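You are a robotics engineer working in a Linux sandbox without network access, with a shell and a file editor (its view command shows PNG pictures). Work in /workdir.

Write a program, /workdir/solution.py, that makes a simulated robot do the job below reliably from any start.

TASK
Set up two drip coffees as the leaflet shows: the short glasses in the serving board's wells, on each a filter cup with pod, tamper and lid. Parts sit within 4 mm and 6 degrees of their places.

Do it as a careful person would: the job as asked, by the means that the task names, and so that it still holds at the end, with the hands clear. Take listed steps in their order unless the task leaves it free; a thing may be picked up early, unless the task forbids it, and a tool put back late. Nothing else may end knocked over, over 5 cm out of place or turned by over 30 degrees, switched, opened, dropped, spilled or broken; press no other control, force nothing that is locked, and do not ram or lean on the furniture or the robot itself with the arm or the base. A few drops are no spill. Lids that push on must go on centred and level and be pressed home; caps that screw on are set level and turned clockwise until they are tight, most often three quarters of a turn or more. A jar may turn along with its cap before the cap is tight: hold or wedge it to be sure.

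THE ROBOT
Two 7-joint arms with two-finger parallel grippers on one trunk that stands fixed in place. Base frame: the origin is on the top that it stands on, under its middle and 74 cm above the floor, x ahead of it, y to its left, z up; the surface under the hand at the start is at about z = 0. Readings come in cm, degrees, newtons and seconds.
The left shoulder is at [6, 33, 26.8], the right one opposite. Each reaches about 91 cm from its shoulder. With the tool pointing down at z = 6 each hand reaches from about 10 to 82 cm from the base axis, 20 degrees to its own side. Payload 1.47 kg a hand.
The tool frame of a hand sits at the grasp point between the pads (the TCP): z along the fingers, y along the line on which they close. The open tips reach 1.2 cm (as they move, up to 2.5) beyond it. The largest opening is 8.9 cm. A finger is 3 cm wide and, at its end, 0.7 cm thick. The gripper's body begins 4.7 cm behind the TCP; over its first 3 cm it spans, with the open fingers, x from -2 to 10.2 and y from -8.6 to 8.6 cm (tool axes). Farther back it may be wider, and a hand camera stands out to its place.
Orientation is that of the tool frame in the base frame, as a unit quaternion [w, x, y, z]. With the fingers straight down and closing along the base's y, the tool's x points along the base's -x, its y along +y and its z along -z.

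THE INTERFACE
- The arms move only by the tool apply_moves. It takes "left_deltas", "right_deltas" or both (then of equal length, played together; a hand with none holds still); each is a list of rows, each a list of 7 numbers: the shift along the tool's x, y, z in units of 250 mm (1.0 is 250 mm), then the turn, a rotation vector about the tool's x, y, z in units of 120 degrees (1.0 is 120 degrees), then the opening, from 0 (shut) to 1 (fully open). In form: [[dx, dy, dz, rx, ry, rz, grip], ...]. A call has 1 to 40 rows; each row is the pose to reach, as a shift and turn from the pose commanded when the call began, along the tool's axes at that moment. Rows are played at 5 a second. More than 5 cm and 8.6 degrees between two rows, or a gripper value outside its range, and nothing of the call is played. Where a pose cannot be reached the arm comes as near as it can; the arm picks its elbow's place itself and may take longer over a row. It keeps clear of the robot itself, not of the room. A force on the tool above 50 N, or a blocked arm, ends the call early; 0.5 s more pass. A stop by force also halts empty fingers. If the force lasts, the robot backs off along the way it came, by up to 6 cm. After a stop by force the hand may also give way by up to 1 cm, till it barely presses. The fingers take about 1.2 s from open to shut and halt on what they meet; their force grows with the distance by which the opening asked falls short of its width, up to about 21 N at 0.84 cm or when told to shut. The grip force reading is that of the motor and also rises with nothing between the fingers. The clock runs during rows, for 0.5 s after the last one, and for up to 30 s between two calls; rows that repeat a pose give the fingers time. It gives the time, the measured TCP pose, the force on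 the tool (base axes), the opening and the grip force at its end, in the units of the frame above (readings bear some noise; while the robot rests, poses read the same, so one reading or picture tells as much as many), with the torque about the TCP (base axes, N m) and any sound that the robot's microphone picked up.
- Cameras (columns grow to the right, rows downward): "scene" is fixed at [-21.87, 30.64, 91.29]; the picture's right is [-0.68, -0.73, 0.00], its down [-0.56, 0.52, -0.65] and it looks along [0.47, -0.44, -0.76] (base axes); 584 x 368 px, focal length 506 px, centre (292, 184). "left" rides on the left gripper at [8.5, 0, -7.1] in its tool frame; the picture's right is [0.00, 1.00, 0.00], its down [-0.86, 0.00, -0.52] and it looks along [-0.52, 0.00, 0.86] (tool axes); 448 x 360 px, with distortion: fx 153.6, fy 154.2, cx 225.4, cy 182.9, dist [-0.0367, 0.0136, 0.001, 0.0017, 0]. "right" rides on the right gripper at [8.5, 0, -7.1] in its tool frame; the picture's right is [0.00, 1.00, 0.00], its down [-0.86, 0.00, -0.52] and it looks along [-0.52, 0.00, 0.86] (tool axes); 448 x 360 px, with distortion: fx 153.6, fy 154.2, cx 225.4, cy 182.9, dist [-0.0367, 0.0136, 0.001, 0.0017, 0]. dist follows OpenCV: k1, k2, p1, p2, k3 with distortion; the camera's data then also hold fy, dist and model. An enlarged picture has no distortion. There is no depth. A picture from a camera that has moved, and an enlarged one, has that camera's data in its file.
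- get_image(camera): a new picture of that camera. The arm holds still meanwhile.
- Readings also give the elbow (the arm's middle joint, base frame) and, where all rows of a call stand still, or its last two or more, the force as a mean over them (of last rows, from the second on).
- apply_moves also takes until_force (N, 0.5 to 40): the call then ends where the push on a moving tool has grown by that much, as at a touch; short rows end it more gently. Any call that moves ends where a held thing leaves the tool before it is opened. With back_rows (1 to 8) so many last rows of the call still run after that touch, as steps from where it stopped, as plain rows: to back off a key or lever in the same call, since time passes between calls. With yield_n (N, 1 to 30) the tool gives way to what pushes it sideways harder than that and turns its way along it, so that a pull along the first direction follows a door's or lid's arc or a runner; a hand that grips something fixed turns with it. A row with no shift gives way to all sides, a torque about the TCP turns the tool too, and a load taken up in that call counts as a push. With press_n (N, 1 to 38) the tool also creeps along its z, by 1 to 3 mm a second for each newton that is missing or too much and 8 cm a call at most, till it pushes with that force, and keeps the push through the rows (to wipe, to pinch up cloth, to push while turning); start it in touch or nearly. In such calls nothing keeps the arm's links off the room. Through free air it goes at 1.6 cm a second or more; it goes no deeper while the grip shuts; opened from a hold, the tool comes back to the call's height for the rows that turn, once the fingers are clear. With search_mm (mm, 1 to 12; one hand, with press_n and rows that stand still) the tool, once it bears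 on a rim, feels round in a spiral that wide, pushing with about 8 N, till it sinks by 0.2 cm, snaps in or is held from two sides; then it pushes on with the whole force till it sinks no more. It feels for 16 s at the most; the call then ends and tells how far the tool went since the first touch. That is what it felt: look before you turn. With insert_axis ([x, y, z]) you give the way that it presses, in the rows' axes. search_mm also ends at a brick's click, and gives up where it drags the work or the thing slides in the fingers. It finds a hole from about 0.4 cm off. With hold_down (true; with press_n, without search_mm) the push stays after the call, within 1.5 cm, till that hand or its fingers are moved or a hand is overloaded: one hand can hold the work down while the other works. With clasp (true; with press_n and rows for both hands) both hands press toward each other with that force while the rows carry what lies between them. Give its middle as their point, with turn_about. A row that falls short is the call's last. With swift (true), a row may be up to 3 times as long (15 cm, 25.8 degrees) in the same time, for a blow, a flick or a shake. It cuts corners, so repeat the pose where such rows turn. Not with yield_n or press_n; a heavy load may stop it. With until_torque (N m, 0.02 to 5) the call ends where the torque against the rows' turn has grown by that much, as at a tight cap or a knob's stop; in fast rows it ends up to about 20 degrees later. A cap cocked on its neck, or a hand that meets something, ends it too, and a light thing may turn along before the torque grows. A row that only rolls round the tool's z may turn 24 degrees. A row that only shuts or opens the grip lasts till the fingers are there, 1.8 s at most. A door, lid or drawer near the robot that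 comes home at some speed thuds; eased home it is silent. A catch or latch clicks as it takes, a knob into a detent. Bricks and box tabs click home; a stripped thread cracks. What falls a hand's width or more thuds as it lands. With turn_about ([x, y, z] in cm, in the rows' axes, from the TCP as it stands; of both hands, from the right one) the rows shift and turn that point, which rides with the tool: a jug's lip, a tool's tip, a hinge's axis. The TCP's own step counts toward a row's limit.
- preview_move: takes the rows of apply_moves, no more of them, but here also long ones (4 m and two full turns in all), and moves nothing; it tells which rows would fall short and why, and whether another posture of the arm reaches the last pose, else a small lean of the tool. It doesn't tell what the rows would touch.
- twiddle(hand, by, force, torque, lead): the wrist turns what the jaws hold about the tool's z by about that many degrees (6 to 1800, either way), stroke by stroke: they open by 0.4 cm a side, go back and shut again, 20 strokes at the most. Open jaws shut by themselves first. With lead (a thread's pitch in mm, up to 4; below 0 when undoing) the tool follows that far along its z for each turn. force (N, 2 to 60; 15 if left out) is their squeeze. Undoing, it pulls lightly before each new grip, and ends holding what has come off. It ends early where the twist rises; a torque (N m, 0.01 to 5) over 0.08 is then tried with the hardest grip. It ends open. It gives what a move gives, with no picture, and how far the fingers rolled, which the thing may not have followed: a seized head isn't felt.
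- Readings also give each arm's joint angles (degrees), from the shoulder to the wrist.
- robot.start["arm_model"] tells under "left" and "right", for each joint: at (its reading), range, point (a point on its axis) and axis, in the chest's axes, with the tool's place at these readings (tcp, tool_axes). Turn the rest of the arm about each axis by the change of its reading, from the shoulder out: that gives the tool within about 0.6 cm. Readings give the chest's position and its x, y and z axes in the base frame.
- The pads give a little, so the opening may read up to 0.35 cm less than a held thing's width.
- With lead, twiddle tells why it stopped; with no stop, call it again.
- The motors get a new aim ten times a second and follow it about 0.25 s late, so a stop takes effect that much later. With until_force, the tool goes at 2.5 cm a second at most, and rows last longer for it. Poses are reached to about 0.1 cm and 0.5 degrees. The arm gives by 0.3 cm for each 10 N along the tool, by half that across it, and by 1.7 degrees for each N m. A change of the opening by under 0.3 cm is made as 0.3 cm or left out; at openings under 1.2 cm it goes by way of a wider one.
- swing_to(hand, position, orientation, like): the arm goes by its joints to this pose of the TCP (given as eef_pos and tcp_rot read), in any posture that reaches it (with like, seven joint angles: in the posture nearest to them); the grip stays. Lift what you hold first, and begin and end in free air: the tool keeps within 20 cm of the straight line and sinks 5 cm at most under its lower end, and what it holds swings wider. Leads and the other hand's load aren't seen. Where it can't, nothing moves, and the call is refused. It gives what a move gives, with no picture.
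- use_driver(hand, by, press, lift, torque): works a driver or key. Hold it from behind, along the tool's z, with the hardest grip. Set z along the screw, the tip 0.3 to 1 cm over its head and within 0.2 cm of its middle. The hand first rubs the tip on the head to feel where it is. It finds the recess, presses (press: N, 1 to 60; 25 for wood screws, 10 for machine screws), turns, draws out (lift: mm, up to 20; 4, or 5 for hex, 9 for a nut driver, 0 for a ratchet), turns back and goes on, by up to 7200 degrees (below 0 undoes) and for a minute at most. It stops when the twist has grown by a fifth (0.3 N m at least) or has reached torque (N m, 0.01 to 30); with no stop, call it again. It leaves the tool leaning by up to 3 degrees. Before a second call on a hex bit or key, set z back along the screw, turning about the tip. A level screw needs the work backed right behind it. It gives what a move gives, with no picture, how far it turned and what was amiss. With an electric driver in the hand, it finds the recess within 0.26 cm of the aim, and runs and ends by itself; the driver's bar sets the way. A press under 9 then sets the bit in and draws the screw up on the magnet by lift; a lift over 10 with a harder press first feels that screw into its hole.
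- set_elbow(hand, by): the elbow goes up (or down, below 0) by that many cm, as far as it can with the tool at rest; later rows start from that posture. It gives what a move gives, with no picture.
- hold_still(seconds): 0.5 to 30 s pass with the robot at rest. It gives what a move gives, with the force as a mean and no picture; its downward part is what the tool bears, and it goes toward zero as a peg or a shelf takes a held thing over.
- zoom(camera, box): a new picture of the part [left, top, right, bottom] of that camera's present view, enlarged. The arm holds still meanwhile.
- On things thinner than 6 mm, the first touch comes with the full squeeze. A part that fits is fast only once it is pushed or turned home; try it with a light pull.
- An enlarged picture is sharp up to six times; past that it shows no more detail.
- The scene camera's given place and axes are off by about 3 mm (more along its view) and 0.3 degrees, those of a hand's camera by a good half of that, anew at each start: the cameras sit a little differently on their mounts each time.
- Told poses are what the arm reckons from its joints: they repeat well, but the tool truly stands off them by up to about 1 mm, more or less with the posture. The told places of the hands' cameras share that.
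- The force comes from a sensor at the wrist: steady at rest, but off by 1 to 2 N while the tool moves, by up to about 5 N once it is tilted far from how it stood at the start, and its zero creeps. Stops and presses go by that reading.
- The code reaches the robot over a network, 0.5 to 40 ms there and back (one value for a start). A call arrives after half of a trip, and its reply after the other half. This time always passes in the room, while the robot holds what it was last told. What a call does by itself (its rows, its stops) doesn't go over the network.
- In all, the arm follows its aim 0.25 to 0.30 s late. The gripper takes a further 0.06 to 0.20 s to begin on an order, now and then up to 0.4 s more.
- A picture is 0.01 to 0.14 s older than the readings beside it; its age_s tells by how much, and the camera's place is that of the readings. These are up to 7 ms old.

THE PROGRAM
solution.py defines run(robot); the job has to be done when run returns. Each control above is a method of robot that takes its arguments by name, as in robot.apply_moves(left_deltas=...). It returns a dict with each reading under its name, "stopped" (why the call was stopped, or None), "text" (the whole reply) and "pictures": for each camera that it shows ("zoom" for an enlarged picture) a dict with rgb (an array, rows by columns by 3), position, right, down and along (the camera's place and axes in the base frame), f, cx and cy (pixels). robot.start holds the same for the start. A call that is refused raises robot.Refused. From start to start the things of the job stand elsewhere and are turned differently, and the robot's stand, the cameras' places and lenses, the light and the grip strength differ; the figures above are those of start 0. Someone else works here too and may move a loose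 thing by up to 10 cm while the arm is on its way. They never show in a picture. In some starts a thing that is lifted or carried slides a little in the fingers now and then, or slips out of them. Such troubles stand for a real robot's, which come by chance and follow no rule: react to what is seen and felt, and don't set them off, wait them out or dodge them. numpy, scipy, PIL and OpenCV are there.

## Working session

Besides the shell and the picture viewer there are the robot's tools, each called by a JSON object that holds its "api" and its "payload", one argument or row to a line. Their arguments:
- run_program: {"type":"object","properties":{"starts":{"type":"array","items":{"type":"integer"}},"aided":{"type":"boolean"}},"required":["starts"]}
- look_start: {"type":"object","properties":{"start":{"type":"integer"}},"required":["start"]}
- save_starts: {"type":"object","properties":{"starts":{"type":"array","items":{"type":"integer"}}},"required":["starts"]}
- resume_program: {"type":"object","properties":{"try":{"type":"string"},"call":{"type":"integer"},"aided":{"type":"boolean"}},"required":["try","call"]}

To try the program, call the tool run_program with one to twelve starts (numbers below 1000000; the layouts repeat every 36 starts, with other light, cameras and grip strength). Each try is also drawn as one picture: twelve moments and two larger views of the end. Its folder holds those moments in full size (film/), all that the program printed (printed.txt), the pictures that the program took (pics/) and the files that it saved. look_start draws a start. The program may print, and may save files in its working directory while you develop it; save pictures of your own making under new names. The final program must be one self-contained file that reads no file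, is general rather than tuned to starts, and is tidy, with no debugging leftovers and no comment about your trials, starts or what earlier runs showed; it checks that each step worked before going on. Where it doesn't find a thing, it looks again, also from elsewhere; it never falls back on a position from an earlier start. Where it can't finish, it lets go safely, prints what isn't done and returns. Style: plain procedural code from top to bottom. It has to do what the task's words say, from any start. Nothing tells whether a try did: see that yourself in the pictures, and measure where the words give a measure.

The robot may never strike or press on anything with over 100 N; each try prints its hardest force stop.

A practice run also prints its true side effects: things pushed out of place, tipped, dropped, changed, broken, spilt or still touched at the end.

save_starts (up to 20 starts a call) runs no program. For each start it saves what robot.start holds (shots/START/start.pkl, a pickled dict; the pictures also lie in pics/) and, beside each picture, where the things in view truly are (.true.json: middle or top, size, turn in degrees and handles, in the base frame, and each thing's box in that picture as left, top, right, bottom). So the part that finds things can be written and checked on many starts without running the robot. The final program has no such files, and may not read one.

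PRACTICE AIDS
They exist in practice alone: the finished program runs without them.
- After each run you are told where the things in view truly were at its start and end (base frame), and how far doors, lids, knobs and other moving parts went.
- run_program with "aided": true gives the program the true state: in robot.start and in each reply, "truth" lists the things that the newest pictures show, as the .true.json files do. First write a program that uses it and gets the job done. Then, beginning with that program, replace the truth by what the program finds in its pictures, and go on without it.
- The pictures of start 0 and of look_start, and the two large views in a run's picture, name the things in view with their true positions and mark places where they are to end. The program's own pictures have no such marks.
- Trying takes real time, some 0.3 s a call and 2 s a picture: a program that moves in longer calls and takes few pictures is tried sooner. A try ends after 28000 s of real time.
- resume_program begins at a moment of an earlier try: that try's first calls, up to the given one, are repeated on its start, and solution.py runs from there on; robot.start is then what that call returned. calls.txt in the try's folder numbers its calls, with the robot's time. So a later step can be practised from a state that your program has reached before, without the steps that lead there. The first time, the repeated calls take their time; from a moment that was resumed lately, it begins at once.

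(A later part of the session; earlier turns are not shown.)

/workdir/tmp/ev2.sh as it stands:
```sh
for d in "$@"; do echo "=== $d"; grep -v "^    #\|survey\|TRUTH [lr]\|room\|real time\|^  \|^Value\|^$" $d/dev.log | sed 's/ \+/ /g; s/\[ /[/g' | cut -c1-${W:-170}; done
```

{"api": "run_program", "payload": {
  "starts": [50,51,52,53,54,55,56,57,58,59,60,61],
  "aided": true
}}

```text
start 50: the program ran to its end; ended at 535 s after 386 calls; force stops 0; side effects: none; picture: runs/027_start50/film.png
truly, at the start (base frame, cm): serving board middle [44.2, -2.1, 1.2], turned 173.0 degrees; short glass middle [58.7, 13.6, 3.9], turned -100.0 degrees; filter cup middle [77.7, 3.3, 2.9], turned -175.0 degrees; coffee pod middle [73.1, -22.8, 0.8], turned -168.0 degrees; coffee tamper middle [61.7, 1.6, 1.5], turned 95.0 degrees; filter lid middle [41.9, -16.0, 1.5], turned 179.0 degrees; short glass middle [40.5, 10.8, 3.9], turned -59.0 degrees; filter cup middle [14.8, 16.3, 2.9], turned -175.0 degrees; coffee pod middle [29.2, -18.7, 0.8], turned -119.0 degrees; coffee tamper middle [49.9, 10.9, 1.5], turned 51.0 degrees; filter lid middle [26.9, 15.4, 1.5], turned 23.0 degrees; coffee leaflet middle [55.0, -39.2, 13.3], turned 164.0 degrees
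truly, at the end (base frame, cm): serving board middle [44.2, -2.1, 1.2], turned 173.0 degrees; short glass middle [50.4, -2.9, 5.1], turned -115.0 degrees; filter cup middle [77.7, 3.3, 2.9], turned -175.0 degrees; coffee pod middle [73.1, -22.8, 0.8], turned -168.0 degrees; coffee tamper middle [61.7, 1.6, 1.5], turned 95.0 degrees; filter lid middle [41.9, -16.0, 1.5], turned 179.0 degrees; short glass middle [36.3, -3.1, 6.3], turned -65.0 degrees; filter cup middle [14.8, 16.3, 2.9], turned -175.0 degrees; coffee pod middle [29.2, -18.7, 0.8], turned -119.0 degrees; coffee tamper middle [49.9, 10.9, 1.5], turned 51.0 degrees; filter lid middle [26.9, 15.4, 1.5], turned 23.0 degrees; coffee leaflet middle [55.0, -39.2, 13.3], turned 164.0 degrees
Not set in: 1 x glass, 2 x cup, 2 x pod, 2 x tamper, 2 x lid

start 51: the program ran to its end; ended at 434 s after 358 calls; force stops 0; side effects: none; picture: runs/027_start51/film.png
truly, at the start (base frame, cm): serving board middle [26.9, -10.5, 1.2], turned -178.0 degrees; short glass middle [40.7, -26.7, 3.9], turned -116.0 degrees; filter cup middle [23.1, 15.6, 2.9], turned -105.0 degrees; coffee pod middle [32.7, 19.3, 0.8], turned -77.0 degrees; coffee tamper middle [26.5, 5.3, 1.5], turned -69.0 degrees; filter lid middle [43.7, 4.3, 1.5], turned -50.0 degrees; short glass middle [58.9, -44.9, 3.9], turned -170.0 degrees; filter cup middle [25.0, -51.3, 2.9], turned 105.0 degrees; coffee pod middle [45.7, -42.8, 0.8], turned -2.0 degrees; coffee tamper middle [29.9, -33.0, 1.5], turned -57.0 degrees; filter lid middle [47.1, -9.1, 1.5], turned -124.0 degrees; coffee leaflet middle [64.7, -4.1, 13.3], turned -82.0 degrees
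truly, at the end (base frame, cm): serving board middle [26.9, -10.5, 1.2], turned -178.0 degrees; short glass middle [20.7, -10.7, 5.1], turned -131.0 degrees; filter cup middle [20.8, -10.6, 11.3], turned -120.0 degrees; filter lid middle [20.8, -10.7, 15.1], turned -48.0 degrees; short glass middle [33.1, -10.4, 5.1], turned -109.0 degrees; filter cup middle [33.2, -10.2, 11.3], turned -169.0 degrees; filter lid middle [33.3, -10.3, 15.1], turned 165.0 degrees
All parts of both coffees are set in.

start 52: the program ran to its end; ended at 398 s after 323 calls; force stops 0; side effects: none; picture: runs/027_start52/film.png
truly, at the start (base frame, cm): serving board middle [54.6, -3.2, 1.2], turned -5.0 degrees; short glass middle [57.3, 8.9, 3.9], turned 119.0 degrees; filter cup middle [46.0, -22.3, 2.9], turned 68.0 degrees; coffee pod middle [23.8, -9.3, 0.8], turned 122.0 degrees; coffee tamper middle [37.1, 6.2, 1.5], turned -83.0 degrees; filter lid middle [30.4, 18.6, 1.5], turned 87.0 degrees; short glass middle [73.4, -18.6, 3.9], turned -6.0 degrees; filter cup middle [85.2, -24.0, 2.9], turned 70.0 degrees; coffee pod middle [61.1, -17.3, 0.8], turned 120.0 degrees; coffee tamper middle [82.2, -0.1, 1.5], turned 176.0 degrees; filter lid middle [73.2, 10.2, 1.5], turned 58.0 degrees; coffee leaflet middle [59.8, 28.6, 13.3], turned 3.0 degrees
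truly, at the end (base frame, cm): serving board middle [54.6, -3.2, 1.2], turned -5.0 degrees; short glass middle [60.7, -3.7, 5.1], turned 111.0 degrees; filter cup middle [60.8, -3.7, 11.3], turned 82.0 degrees; filter lid middle [60.8, -3.6, 15.1], turned 50.0 degrees; short glass middle [48.3, -2.8, 5.1], turned 16.0 degrees; filter cup middle [48.4, -2.7, 11.3], turned 100.0 degrees; filter lid middle [48.4, -2.7, 15.1], turned 43.0 degrees; coffee leaflet middle [59.8, 28.6, 13.3], turned 3.0 degrees
All parts of both coffees are set in.

start 53: the program ran to its end; ended at 881 s after 788 calls; force stops 0; side effects: none; picture: runs/027_start53/film.png
truly, at the start (base frame, cm): serving board middle [28.8, -14.8, 1.2], turned -88.0 degrees; short glass middle [13.4, -6.4, 3.9], turned -172.0 degrees; filter cup middle [28.7, 11.7, 2.9], turned -86.0 degrees; coffee pod middle [49.5, 11.2, 0.8], turned -25.0 degrees; coffee tamper middle [11.3, 2.8, 1.5], turned -132.0 degrees; filter lid middle [44.1, 1.5, 1.5], turned -120.0 degrees; short glass middle [11.4, -16.0, 3.9], turned 162.0 degrees; filter cup middle [19.4, -52.4, 2.9], turned 93.0 degrees; coffee pod middle [44.1, -23.6, 0.8], turned 173.0 degrees; coffee tamper middle [30.5, -35.6, 1.5], turned 132.0 degrees; filter lid middle [41.8, -33.8, 1.5], turned 74.0 degrees; coffee leaflet middle [63.5, -18.8, 13.3], turned -92.0 degrees
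truly, at the end (base frame, cm): serving board middle [28.2, -14.5, 1.2], turned -85.0 degrees; short glass middle [28.6, -20.7, 5.1], turned -163.0 degrees; filter cup middle [28.7, -20.8, 11.3], turned -106.0 degrees; coffee pod middle [28.7, -20.8, 10.0], turned -36.0 degrees; coffee tamper middle [11.3, 2.8, 1.5], turned -132.0 degrees; filter lid middle [44.1, 1.5, 1.5], turned -120.0 degrees; short glass middle [27.7, -8.3, 5.1], turned 180.0 degrees; filter cup middle [27.7, -8.3, 11.3], turned 178.0 degrees; coffee pod middle [25.3, -15.0, 3.2], turned 163.0 degrees; coffee tamper middle [30.5, -35.6, 1.5], turned 132.0 degrees; filter lid middle [41.8, -33.8, 1.5], turned 74.0 degrees
Not set in: 1 x pod, 2 x tamper, 2 x lid

start 54: the program ran to its end; ended at 383 s after 310 calls; force stops 0; side effects: cf glass on the floor; picture: runs/027_start54/film.png
truly, at the start (base frame, cm): serving board middle [33.3, -20.2, 1.2], turned -51.0 degrees; short glass middle [26.1, -31.7, 3.9], turned -100.0 degrees; filter cup middle [15.9, -8.8, 2.9], turned 44.0 degrees; coffee pod middle [11.6, 3.2, 0.8], turned -102.0 degrees; coffee tamper middle [30.5, 11.5, 1.5], turned -74.0 degrees; filter lid middle [36.5, -3.5, 1.5], turned 50.0 degrees; short glass middle [45.6, -9.6, 3.9], turned -166.0 degrees; filter cup middle [29.6, -43.3, 2.9], turned -46.0 degrees; coffee pod middle [45.9, -51.9, 0.8], turned 127.0 degrees; coffee tamper middle [50.5, -35.5, 1.5], turned -4.0 degrees; filter lid middle [58.8, -26.0, 1.5], turned -38.0 degrees; coffee leaflet middle [65.2, -5.1, 13.3], turned -45.0 degrees
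truly, at the end (base frame, cm): serving board middle [33.3, -20.2, 1.2], turned -51.0 degrees; short glass middle [37.2, -25.1, 5.1], turned -85.0 degrees; filter cup middle [15.9, -8.8, 2.9], turned 44.0 degrees; coffee pod middle [11.6, 3.2, 0.8], turned -102.0 degrees; coffee tamper middle [30.5, 11.5, 1.5], turned -74.0 degrees; filter lid middle [36.5, -3.5, 1.5], turned 50.0 degrees; short glass middle [-52.1, -70.9, -71.2], turned 100.0 degrees; filter cup middle [29.6, -43.3, 2.9], turned -46.0 degrees; coffee pod middle [45.9, -51.9, 0.8], turned 127.0 degrees; coffee tamper middle [53.1, -38.3, 1.5], turned -13.0 degrees; filter lid middle [58.8, -26.0, 1.5], turned -38.0 degrees
Not set in: 1 x glass, 2 x cup, 2 x pod, 2 x tamper, 2 x lid

start 55: the program ran to its end; ended at 1380 s after 1192 calls; force stops 0; side effects: none; picture: runs/027_start55/film.png
truly, at the start (base frame, cm): serving board middle [45.2, 19.8, 1.2], turned -75.0 degrees; short glass middle [82.3, 5.5, 3.9], turned -84.0 degrees; filter cup middle [68.6, 33.9, 2.9], turned 89.0 degrees; coffee pod middle [61.2, 5.4, 0.8], turned -120.0 degrees; coffee tamper middle [86.1, -7.8, 1.5], turned 141.0 degrees; filter lid middle [63.1, -4.8, 1.5], turned 18.0 degrees; short glass middle [31.6, 5.7, 3.9], turned 70.0 degrees; filter cup middle [17.1, 8.8, 2.9], turned -115.0 degrees; coffee pod middle [25.7, -4.1, 0.8], turned -180.0 degrees; coffee tamper middle [35.6, -5.5, 1.5], turned -111.0 degrees; filter lid middle [51.1, -8.8, 1.5], turned -167.0 degrees; coffee leaflet middle [70.6, -27.3, 13.3], turned -173.0 degrees
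truly, at the end (base frame, cm): serving board middle [45.2, 19.9, 1.2], turned -75.0 degrees; short glass middle [43.7, 26.0, 5.1], turned 165.0 degrees; filter cup middle [47.0, 13.9, 11.3], turned 66.0 degrees; coffee tamper middle [43.7, 26.1, 12.3], turned 179.0 degrees; filter lid middle [47.0, 14.1, 15.1], turned 25.0 degrees; short glass middle [46.9, 13.9, 5.1], turned 92.0 degrees; filter cup middle [43.7, 26.0, 11.3], turned 117.0 degrees; filter lid middle [46.9, -9.7, 1.6], turned -90.0 degrees
Not set in: 1 x lid

start 56: the program ran to its end; ended at 217 s after 192 calls; force stops 0; side effects: none; picture: runs/027_start56/film.png
truly, at the start (base frame, cm): serving board middle [33.9, -36.8, 1.2], turned 46.0 degrees; short glass middle [21.6, 6.0, 3.9], turned -62.0 degrees; filter cup middle [19.4, -14.8, 2.9], turned -107.0 degrees; coffee pod middle [45.4, -22.1, 0.8], turned 3.0 degrees; coffee tamper middle [24.9, -4.9, 1.5], turned -158.0 degrees; filter lid middle [39.1, 6.3, 1.5], turned 161.0 degrees; short glass middle [54.8, -28.3, 3.9], turned 134.0 degrees; filter cup middle [50.2, -57.0, 2.9], turned -93.0 degrees; coffee pod middle [52.5, -17.2, 0.8], turned -94.0 degrees; coffee tamper middle [68.5, -24.7, 1.5], turned 70.0 degrees; filter lid middle [35.7, -10.5, 1.5], turned 123.0 degrees; coffee leaflet middle [70.1, -1.2, 13.3], turned -32.0 degrees
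truly, at the end (base frame, cm): serving board middle [33.9, -36.7, 1.2], turned 46.0 degrees; short glass middle [38.3, -32.3, 5.1], turned -129.0 degrees; filter cup middle [29.8, -41.2, 11.3], turned -173.0 degrees; coffee pod middle [38.3, -32.2, 10.0], turned -9.0 degrees; coffee tamper middle [24.9, -4.9, 1.5], turned -158.0 degrees; filter lid middle [39.1, 6.3, 1.5], turned 161.0 degrees; short glass middle [29.8, -41.2, 5.1], turned 68.0 degrees; filter cup middle [38.4, -32.3, 11.3], turned -63.0 degrees; coffee pod middle [15.8, -37.4, 0.8], turned -133.0 degrees; coffee tamper middle [68.5, -24.7, 1.5], turned 70.0 degrees; filter lid middle [35.7, -10.5, 1.5], turned 123.0 degrees
Not set in: 1 x pod, 2 x tamper, 2 x lid

start 57: the program ran to its end; ended at 760 s after 638 calls; force stops 0; side effects: cf filter on the floor; picture: runs/027_start57/film.png
truly, at the start (base frame, cm): serving board middle [33.4, -17.1, 1.2], turned -78.0 degrees; short glass middle [21.6, 14.6, 3.9], turned 128.0 degrees; filter cup middle [15.4, -7.4, 2.9], turned 8.0 degrees; coffee pod middle [36.0, 1.9, 0.8], turned -68.0 degrees; coffee tamper middle [48.8, -16.3, 1.5], turned -137.0 degrees; filter lid middle [43.6, 6.1, 1.5], turned 9.0 degrees; short glass middle [41.5, -34.5, 3.9], turned -78.0 degrees; filter cup middle [40.7, -47.8, 2.9], turned 106.0 degrees; coffee pod middle [22.0, -35.3, 0.8], turned 151.0 degrees; coffee tamper middle [52.7, -31.4, 1.5], turned -157.0 degrees; filter lid middle [45.0, -5.8, 1.5], turned -113.0 degrees; coffee leaflet middle [65.5, -15.4, 13.3], turned -80.0 degrees
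truly, at the end (base frame, cm): serving board middle [33.4, -17.2, 1.2], turned -78.0 degrees; short glass middle [34.6, -23.4, 5.1], turned 72.0 degrees; coffee pod middle [36.0, 1.9, 0.8], turned -68.0 degrees; coffee tamper middle [48.8, -16.3, 1.5], turned -137.0 degrees; filter lid middle [43.6, 6.1, 1.5], turned 9.0 degrees; short glass middle [32.1, -11.1, 5.1], turned -40.0 degrees; filter cup middle [32.1, -11.1, 11.3], turned 166.0 degrees; coffee pod middle [22.0, -35.3, 0.8], turned 151.0 degrees; coffee tamper middle [52.7, -31.4, 1.5], turned -157.0 degrees; filter lid middle [45.0, -5.8, 1.5], turned -113.0 degrees
Not set in: 1 x cup, 2 x pod, 2 x tamper, 2 x lid

start 58: the program ran to its end; ended at 240 s after 198 calls; force stops 0; side effects: none; picture: runs/027_start58/film.png
truly, at the start (base frame, cm): serving board middle [45.4, 22.9, 1.2], turned -149.0 degrees; short glass middle [47.6, 50.4, 3.9], turned -162.0 degrees; filter cup middle [80.1, 46.4, 2.9], turned 53.0 degrees; coffee pod middle [71.1, 23.1, 0.8], turned -23.0 degrees; coffee tamper middle [59.1, 34.6, 1.5], turned 163.0 degrees; filter lid middle [52.5, 10.3, 1.5], turned -9.0 degrees; short glass middle [17.8, 20.1, 3.9], turned 97.0 degrees; filter cup middle [5.4, 18.1, 2.9], turned -144.0 degrees; coffee pod middle [36.1, 4.7, 0.8], turned -84.0 degrees; coffee tamper middle [26.8, 11.2, 1.5], turned -108.0 degrees; filter lid middle [33.8, 41.0, 1.5], turned -44.0 degrees; coffee leaflet middle [65.9, -3.4, 13.3], turned -155.0 degrees
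truly, at the end (base frame, cm): serving board middle [45.4, 22.8, 1.2], turned -149.0 degrees; short glass middle [40.2, 19.7, 5.1], turned 154.0 degrees; filter cup middle [80.1, 46.4, 2.9], turned 53.0 degrees; coffee pod middle [71.1, 23.1, 0.8], turned -23.0 degrees; coffee tamper middle [59.1, 34.6, 1.5], turned 163.0 degrees; filter lid middle [52.5, 10.3, 1.5], turned -9.0 degrees; short glass middle [53.3, 25.4, 5.1], turned 116.0 degrees; filter cup middle [5.4, 18.1, 2.9], turned -144.0 degrees; coffee pod middle [36.1, 4.7, 0.8], turned -84.0 degrees; coffee tamper middle [26.8, 11.2, 1.5], turned -108.0 degrees; filter lid middle [33.8, 41.0, 1.5], turned -44.0 degrees
Not set in: 1 x glass, 2 x cup, 2 x pod, 2 x tamper, 2 x lid

start 59: the program ran to its end; ended at 526 s after 451 calls; force stops 0; side effects: none; picture: runs/027_start59/film.png
truly, at the start (base frame, cm): serving board middle [50.5, 1.5, 1.2], turned -6.0 degrees; short glass middle [26.9, -0.1, 3.9], turned 135.0 degrees; filter cup middle [14.8, -9.8, 2.9], turned -156.0 degrees; coffee pod middle [47.7, 15.7, 0.8], turned 101.0 degrees; coffee tamper middle [44.7, -21.2, 1.5], turned 133.0 degrees; filter lid middle [71.8, 7.0, 1.5], turned -12.0 degrees; short glass middle [55.1, -19.7, 3.9], turned 179.0 degrees; filter cup middle [83.3, -24.6, 2.9], turned 40.0 degrees; coffee pod middle [66.1, -22.6, 0.8], turned -19.0 degrees; coffee tamper middle [71.6, 16.5, 1.5], turned -58.0 degrees; filter lid middle [72.6, -7.1, 1.5], turned -156.0 degrees; coffee leaflet middle [43.1, 33.2, 13.3], turned -6.0 degrees
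truly, at the end (base frame, cm): serving board middle [50.5, 1.5, 1.2], turned -6.0 degrees; short glass middle [56.6, 0.8, 5.1], turned 165.0 degrees; filter cup middle [56.7, 0.8, 11.3], turned -110.0 degrees; coffee tamper middle [44.2, 2.2, 12.3], turned -174.0 degrees; filter lid middle [56.6, 0.8, 15.1], turned -19.0 degrees; short glass middle [44.2, 2.1, 5.1], turned -150.0 degrees; filter cup middle [44.2, 2.2, 11.3], turned 107.0 degrees; filter lid middle [42.4, 1.8, 15.7], turned -118.0 degrees; coffee leaflet middle [43.1, 33.2, 13.3], turned -6.0 degrees
Not set in: 1 x lid

start 60: the program ran to its end; ended at 558 s after 473 calls; force stops 0; side effects: none; picture: runs/027_start60/film.png
truly, at the start (base frame, cm): serving board middle [38.3, -17.7, 1.2], turned -34.0 degrees; short glass middle [28.4, 7.9, 3.9], turned -82.0 degrees; filter cup middle [19.2, -7.9, 2.9], turned -58.0 degrees; coffee pod middle [12.2, 6.4, 0.8], turned -84.0 degrees; coffee tamper middle [23.8, -22.5, 1.5], turned 8.0 degrees; filter lid middle [42.1, 0.1, 1.5], turned 39.0 degrees; short glass middle [37.7, -38.6, 3.9], turned 44.0 degrees; filter cup middle [32.6, -53.6, 2.9], turned -11.0 degrees; coffee pod middle [74.6, -29.1, 0.8], turned -122.0 degrees; coffee tamper middle [67.6, -26.0, 1.5], turned -45.0 degrees; filter lid middle [52.8, -11.4, 1.5], turned 161.0 degrees; coffee leaflet middle [59.8, 7.2, 13.3], turned -37.0 degrees
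truly, at the end (base frame, cm): serving board middle [38.4, -17.7, 1.2], turned -34.0 degrees; short glass middle [43.5, -21.2, 5.1], turned -88.0 degrees; filter cup middle [33.2, -14.3, 11.3], turned -40.0 degrees; filter lid middle [33.2, -14.3, 15.1], turned 24.0 degrees; short glass middle [33.3, -14.2, 5.1], turned 89.0 degrees; filter cup middle [43.6, -21.3, 11.3], turned 56.0 degrees; filter lid middle [43.5, -21.2, 15.1], turned -63.0 degrees
All parts of both coffees are set in.

start 61: the program ran to its end; ended at 500 s after 414 calls; force stops 0; side effects: none; picture: runs/027_start61/film.png
truly, at the start (base frame, cm): serving board middle [30.5, 6.0, 1.2], turned 109.0 degrees; short glass middle [35.9, 47.1, 3.9], turned 132.0 degrees; filter cup middle [41.6, 31.1, 2.9], turned 171.0 degrees; coffee pod middle [25.2, 23.3, 0.8], turned -172.0 degrees; coffee tamper middle [47.1, 2.6, 1.5], turned -116.0 degrees; filter lid middle [42.6, 19.6, 1.5], turned 98.0 degrees; short glass middle [15.2, -1.8, 3.9], turned 110.0 degrees; filter cup middle [18.9, -27.8, 2.9], turned 31.0 degrees; coffee pod middle [51.6, -20.4, 0.8], turned 138.0 degrees; coffee tamper middle [28.3, -21.7, 1.5], turned -15.0 degrees; filter lid middle [37.9, -15.8, 1.5], turned 33.0 degrees; coffee leaflet middle [64.4, 11.3, 13.3], turned -85.0 degrees
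truly, at the end (base frame, cm): serving board middle [30.5, 6.0, 1.2], turned 109.0 degrees; short glass middle [28.3, 11.9, 5.1], turned 127.0 degrees; filter cup middle [32.5, 0.1, 11.3], turned 119.0 degrees; filter lid middle [28.4, 11.8, 15.1], turned 75.0 degrees; short glass middle [32.6, 0.2, 5.1], turned 126.0 degrees; filter cup middle [28.4, 11.9, 11.3], turned 60.0 degrees; filter lid middle [32.4, 0.1, 15.1], turned 56.0 degrees
All parts of both coffees are set in.
```

```bash
cd /workdir && for s in 56 53 55; do W=140 bash tmp/ev2.sh runs/027_start$s | awk '/DROP/{c++} c>=1' | grep -v " grip \[\|NOROUTE\|lowered\|set_in pic\|check_grip" | awk '/PLACED/{next} {print}' | tail -n +1 | grep -n "" | sed -n '1,400p' > tmp/a.txt; echo == $s; grep "DROP" tmp/a.txt; n=$(grep "DROP" tmp/a.txt | tail -1 | cut -d: -f1); sed -n "$n,$((n+22))p" tmp/a.txt | cut -d: -f2-; tail -1 tmp/a.txt; done
```

```text
== 56
1:[86.7] DROP glass 0.11
14:[191.6] DROP pod 2.58
[191.6] DROP pod 2.58
[199.2] see pod look_into_stack pic 64 moved [0.43 0.04 0.22] lean 2.18 match 0.21 err [-8.27, -9.04, 0.37]t0
[199.2] see pod look_into_stack pic 65 moved [0.55 0.5 0.7 ] lean 24.27 match 0.37 err [-8.26, -8.87, 1.28]t0
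[199.2] LOST [22.13 -37.98 20.5 ] False
[199.2] TRUTH scene [('cup', [29.8, -41.2, 11.3], 0), ('glass', [29.8, -41.2, 5.1], 0), ('pod', [15.8, -37.4, 0.8], 0)]
[209.4] choose pod inf
[216.7] END []
20:[216.7] END []
== 53
1:[230.6] DROP pod 7.27
[230.6] DROP pod 7.27
[237.7] see pod look_into_stack pic 72 moved [-0.57 -0.68 0.01] lean 1.85 match 0.26 err [2.85, -6.52, 6.83]t180
[237.7] see pod look_into_stack pic 73 moved [-0.12 -0.17 2.24] lean 9.30 match 0.36 err [3.2, -6.04, 9.55]t180
[237.7] LOST [25.45 -13.61 20.6 ] False
[237.7] TRUTH scene [('cup', [29.1, -21.0, 11.3], 0), ('glass', [28.5, -8.5, 5.1], 0), ('cup', [28.5, -8.5, 11.3], 0), ('pod', [25.8, -15.1,
[307.0] ODD [36. -15. 2.] 0.26
[322.9] FALLEN pod 3 0.24 [36.6 -19.9 80.3 183.3] 0.24 [36.3 -9.9 79.2 177.1] 0.24 [36.7 -18.9 78.2 182.4] 0.21 [36.5 -11.8 77.8 175.8]
[322.9] ODD [36. -7. 2.] 0.21
[334.9] FALLEN pod 3 0.31 [36.3 -7.5 77.8 183.7] 0.31 [36.3 -7.5 78.1 183.4] 0.29 [36.3 -8.9 77.9 180.7] 0.26 [36.5 -13.3 77.7 182.3]
[334.9] choose pod 0.07 right [49.66 10.86 0. ] 0 [45. 37. 0. 88. -0. 55. 0.]
[342.9] see pod pick pic 128 moved [0.49 0.32 0.47] lean 0.92 match 0.73 err [0.14, -0.04, 0.47]t0
[362.8] see pod look_into_stack pic 132 moved [-0.01 -0.03 0.23] lean 0.59 match 0.87 err [0.07, 0.01, 0.59]t0
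[362.8] choose pod 81.06 left [37.06 -7.49 2.18] -125 [45. 47. -8. 77. 32. 98. -146.]
[372.7] see pod pick pic 133 moved [-0.79 0.36 -0.05] lean 79.56 match 0.37 err [9.68, 7.93, -0.93]t180
[442.2] ODD [36. -7. 2.] 0.36
[456.7] FALLEN pod 3 0.31 [36.2 -7.5 77.1 184.6] 0.30 [36.3 -9. 78.3 179.5] 0.30 [36.2 -5.7 77.1 185.4] 0.28 [36.5 -13.4 77.3 182.6]
[456.7] choose pod 83.24 right [37.02 -7.44 2.17] -125 [37. 33. -8. 99. 19. 95. -163.]
[464.5] see pod pick pic 182 moved [-0.65 -0.03 0.24] lean 77.25 match 0.39 err [9.8, 7.55, -0.61]t180
[533.8] ODD [36. -6. 2.] 0.35
[546.9] FALLEN pod 3 0.32 [36.3 -7.5 77.1 185.8] 0.32 [36.2 -7.1 78.3 185.6] 0.30 [36.3 -8.6 77.6 180.8] 0.18 [32.9 -3.5 2.7 7.6]
[546.9] choose pod 81.47 left [37.09 -7.44 2.17] 104 [50. 32. -5. 94. 20. 77. 42.]
[560.0] see pod pick pic 231 moved [-0.37 -0.19 0.37] lean 76.91 match 0.20 err [10.15, 7.38, -0.48]t180
[630.7] ODD [36. -6. 2.] 0.36
39:[881.4] END [('pod', [25.3, -15.0, 3.2], 180)]
== 55
1:[142.8] DROP cup 7.57
15:[251.9] DROP pod 5.35
[251.9] DROP pod 5.35
[259.2] see pod look_into_stack pic 75 moved [0.19 -0.45 0.01] lean 2.28 match 0.27 err [-3.2, 11.68, 0.15]t0
[259.2] see pod look_into_stack pic 76 moved [0.22 -0.78 0.21] lean 24.42 match 0.40 err [-3.18, 11.65, 0.77]t0
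[259.2] LOST [35.56 27.08 20.5 ] False
[259.2] TRUTH scene [('glass', [43.7, 26.0, 5.1], 0), ('pod', [29.0, 30.0, 0.8], 0), ('cup', [43.7, 25.9, 11.3], 0)]
[269.7] choose pod 2.01 left [28.84 30.2 0. ] 0 [7. -37. -0. 174. -0. 43. -46.]
[278.8] see pod pick pic 83 moved [0.15 -0.18 0.12] lean 0.42 match 0.64 err [0.22, 0.03, 0.12]t0
[295.9] see pod look_into_stack pic 87 moved [0.02 0.26 0.2 ] lean 1.46 match 0.85 err [0.13, 0.17, 0.28]t0
[295.9] choose tamper 0.03 left [35.81 -5.4 0. ] 0 [52. 13. -0. 123. -0. 44. -0.]
[303.7] see tamper pick pic 89 moved [-0.03 -0.08 0.1 ] lean 0.62 match 0.79 err [0.2, 0.01, 0.05]t0
[329.1] see tamper look_into_stack pic 93 moved [0.07 0.03 0.01] lean 0.62 match 0.74 err [0.15, 0.09, 0.15]t0
[329.1] choose tamper 23.10 right [86.26 -7.69 0. ] -35 [18. 65. -1. 52. -2. 28. 5.]
[341.3] see tamper pick pic 95 moved [0. 0. 0.26] lean 0.87 match 0.73 err [-0.14, -0.02, 0.2]t0
[350.5] RELAY [64. 16. 0.] [0. 0. 1.] 3.34
[359.4] choose tamper 0.05 left [64. 16. 0.] 0 [16. 33. -0. 92. -0. 55. 1.]
[372.9] see tamper pick pic 99 moved [0.05 0.12 0.11] lean 0.46 match 0.75 err [0.2, 0.11, 0.06]t0
[398.4] see tamper look_into_stack pic 103 moved [-0.02 0.11 -0.09] lean 0.41 match 0.81 err [0.11, 0.19, 0.06]t0
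[398.4] choose lid 0.04 left [51.2 -8.83 0. ] 0 [43. 35. -0. 89. -0. 56. -2.]
[404.8] see lid pick pic 105 moved [0.01 0.03 -0.05] lean 1.80 match 0.74 err [0.14, 0.11, -0.05]t0
[409.9] LOST [51.27 -8.74 10.12] False
[409.9] TRUTH scene [('lid', [63.1, -4.8, 1.5], 0), ('lid', [42.0, -3.6, 1.6], 138)]
[475.2] ODD [42. -4. 2.] 0.98
[498.3] FALLEN lid 3 0.65 [41.2 -2.9 37. 153.4] 0.62 [41.2 -2.9 41.9 156.8] 0.62 [41.3 -2.7 39.9 133.4] 0.62 [41.3 -2.8 40.5 133.5]
79:[1380.4] END [('lid', [46.9, -9.7, 1.6], 137)]
```

```bash
cd /workdir && grep -h "FALLEN [ctlp]" runs/02[5-7]*/dev.log | sed 's/ \+/ /g; s/\[ /[/g' | awk '{print $3,$5,$8}' | sort | uniq | tr '\n' ';'; echo; for s in 50 58 59; do W=130 bash tmp/ev2.sh runs/027_start$s | grep -v " grip \[\|NOROUTE\|lowered\|set_in pic\|check_grip\|PLACED" > tmp/a.txt; echo == $s; n=$(grep -n "DROP" tmp/a.txt | tail -1 | cut -d: -f1); sed -n "$n,$((n+15))p" tmp/a.txt; tail -1 tmp/a.txt; done
```

```text
cup 0.11 97.4;cup 0.14 20.1;cup 0.17 104.2;cup 0.18 18.9;cup 0.43 68.4;cup 0.44 14.1;cup 0.44 14.8;cup 0.45 101.;cup 0.54 103.9;cup 0.57 102.5;lid 0.06 69.7;lid 0.19 79.5;lid 0.20 47.6;lid 0.22 76.;lid 0.42 -0.1;lid 0.64 39.1;lid 0.65 37.;lid 0.65 37.6;lid 0.65 48.6;lid 0.66 41.2;lid 0.66 44.8;lid 0.68 37.3;lid 0.75 43.2;lid 0.76 42.2;lid 0.77 39.4;pod 0.18 79.9;pod 0.18 89.;pod 0.19 1.9;pod 0.23 80.3;pod 0.24 80.3;pod 0.31 77.1;pod 0.31 77.8;pod 0.32 77.1;pod 0.32 78.3;pod 0.33 78.2;
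== 50
[61.2] DROP glass 2.59
[67.1] see glass look_into_stack pic 28 moved [0.15 -0.08 0.46] lean 7.70 match 0.24 err [1.87, 1.02, -0.77]t0
[67.1] see glass look_into_stack pic 29 moved [-0.14 -0.19 0.99] lean 16.53 match 0.38 err [0.75, 0.64, 0.14]t0
[67.1] LOST [32.14 -7.33 16.7 ] False
[67.1] TRUTH scene [('lid', [41.9, -16.0, 1.5], 0), ('glass', [36.3, -3.1, 6.3], 0), ('pod', [29.2, -18.7, 0.8], 0)]
[151.8] ODD [-11. -28. 2.] 0.36
[160.8] ODD [8. -6. 2.] 0.31
[194.0] FALLEN glass 3 0.10 [5.4 -4.3 8.5 25.7] 0.10 [4. -4.7 85.9 20.4] 0.10 [4.7 -4.9 26. 13.5] 0.10 [6.1 -2.9 85.9 277.3]
[194.0] ODD [36. -8. 2.] 0.30
[206.2] FALLEN glass 3 0.19 [41.4 -13.1 80. 82.6] 0.14 [36.2 -3.4 0.3 -7.2] 0.14 [34.3 -4.5 28.4 26.5] 0.13 [41.1 -7.5 40. 180.7]
[206.2] ODD [-11. 28. 2.] 0.27
[228.5] FALLEN glass 3 0.08 [-6.9 32.1 85.1 0.7] 0.08 [-4.5 28.3 85. 222.4] 0.07 [-6.7 32. 90. 178.8] 0.06 [-5.7 27.4 86. 28.3]
[228.5] choose glass 1.02 left [58.76 13.52 0. ] 0 [20. 21. -0. 100. 0. 59. -2.]
[244.5] see glass pick pic 85 moved [-0.12 0.03 -0.14] lean 0.14 match 0.57 err [0.27, 0.18, -0.14]t0
[267.0] see glass look_into_stack pic 89 moved [0.12 -0.03 -0.09] lean 0.14 match 0.79 err [0.32, 0.11, -0.04]t0
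[312.2] ODD [-14. -40. 2.] 0.27
[535.0] END []
== 58
[93.0] DROP glass 1.68
[99.7] see glass look_into_stack pic 44 moved [-0.49 0.32 -0.07] lean 0.78 match 0.21 err [-2.82, 0.96, 0.2]t61
[99.7] see glass look_into_stack pic 45 moved [-0.49 -0.23 0.18] lean 10.62 match 0.25 err [-2.58, -0.21, 0.89]t61
[99.7] LOST [42.91 27. 14.57] False
[99.7] TRUTH scene [('glass', [40.2, 19.7, 5.1], 0), ('glass', [53.3, 25.4, 5.1], 61)]
[149.6] ODD [-14. 21. 2.] 0.32
[170.3] FALLEN glass 3 0.04 [-19.3 13.6 27.5 33.5] 0.04 [-7.5 18.3 60.5 333.2] 0.03 [-14.4 19.7 86.2 348.7] 0.03 [-17.6 18.5 86.2 
[170.3] ODD [59. 27. 2.] 0.29
[205.3] FALLEN glass 3 0.14 [56.2 25.2 86.6 53.8] 0.13 [57.3 25.6 84.9 213.6] 0.13 [56.9 25.6 33.3 62.2] 0.12 [56.9 25.6 46.1 184.
[205.3] ODD [-7. 20. 2.] 0.20
[224.4] FALLEN glass 3 0.08 [-2. 22. 92.3 332.6] 0.07 [-2.9 16.2 87. 11.5] 0.07 [-2.8 19.9 90.6 350.1] 0.06 [-1.9 13.7 89.5 32.8]
[224.4] ODD [12. 19. 2.] 0.20
[234.6] FALLEN glass 3 0.11 [8.6 16.9 85.9 42.2] 0.10 [8. 15.7 23.3 18.6] 0.09 [8.6 17.4 85.9 226.6] 0.09 [7.9 15.5 43.8 243.5]
[240.3] END [('glass', [53.3, 25.4, 5.1], 61)]
[240.3] END [('glass', [53.3, 25.4, 5.1], 61)]
== 59
[405.9] DROP lid 1.79
[410.5] see lid look_into_stack pic 116 moved [-0.42 -0.1 0.57] lean 8.13 match 0.35 err [1.28, 0.5, -0.15]t0
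[410.5] LOST [35.83 0.93 22.18] False
[410.5] TRUTH scene [('tamper', [44.2, 2.2, 12.3], 0), ('glass', [44.2, 2.1, 5.1], 0), ('cup', [44.2, 2.2, 11.3], 0), ('pod', [44.
[457.1] ODD [-7. -27. 2.] 0.28
[471.7] FALLEN lid 3 0.19 [-0.6 -30.9 79.5 109.3] 0.19 [-1.3 -29.3 66.6 325. ] 0.17 [-1.3 -34.3 58. 207.7] 0.17 [-0.6 -32.8 66.5 5
[471.7] ODD [36. 0. 2.] 0.27
[489.7] FALLEN lid 3 0.22 [36.7 -1.4 76. 198.9] 0.18 [37.4 -3. 76.2 210.8] 0.17 [40. -6.1 73.8 241.8] 0.17 [40.1 -1.5 1.3 7.1]
[489.7] ODD [-9. -20. 2.] 0.21
[508.2] FALLEN lid 3 0.06 [-4.8 -26.1 69.7 262.9] 0.06 [-4.8 -26.1 69.6 263.2] 0.06 [-2.2 -23.1 69.9 101.9] 0.06 [-1.9 -17.4 61.2 
[508.2] ODD [40. 11. 2.] 0.17
[522.2] FALLEN lid 3 0.20 [36.6 16.7 47.6 121.7] 0.19 [34.5 9.3 71.5 195.1] 0.18 [34.4 14. 51.1 154.5] 0.16 [46.5 9.1 71.8 262.4]
[526.3] END [('pod', [44.3, 2.2, 10.0], 180)]
[526.3] END [('pod', [44.3, 2.2, 10.0], 180)]
```

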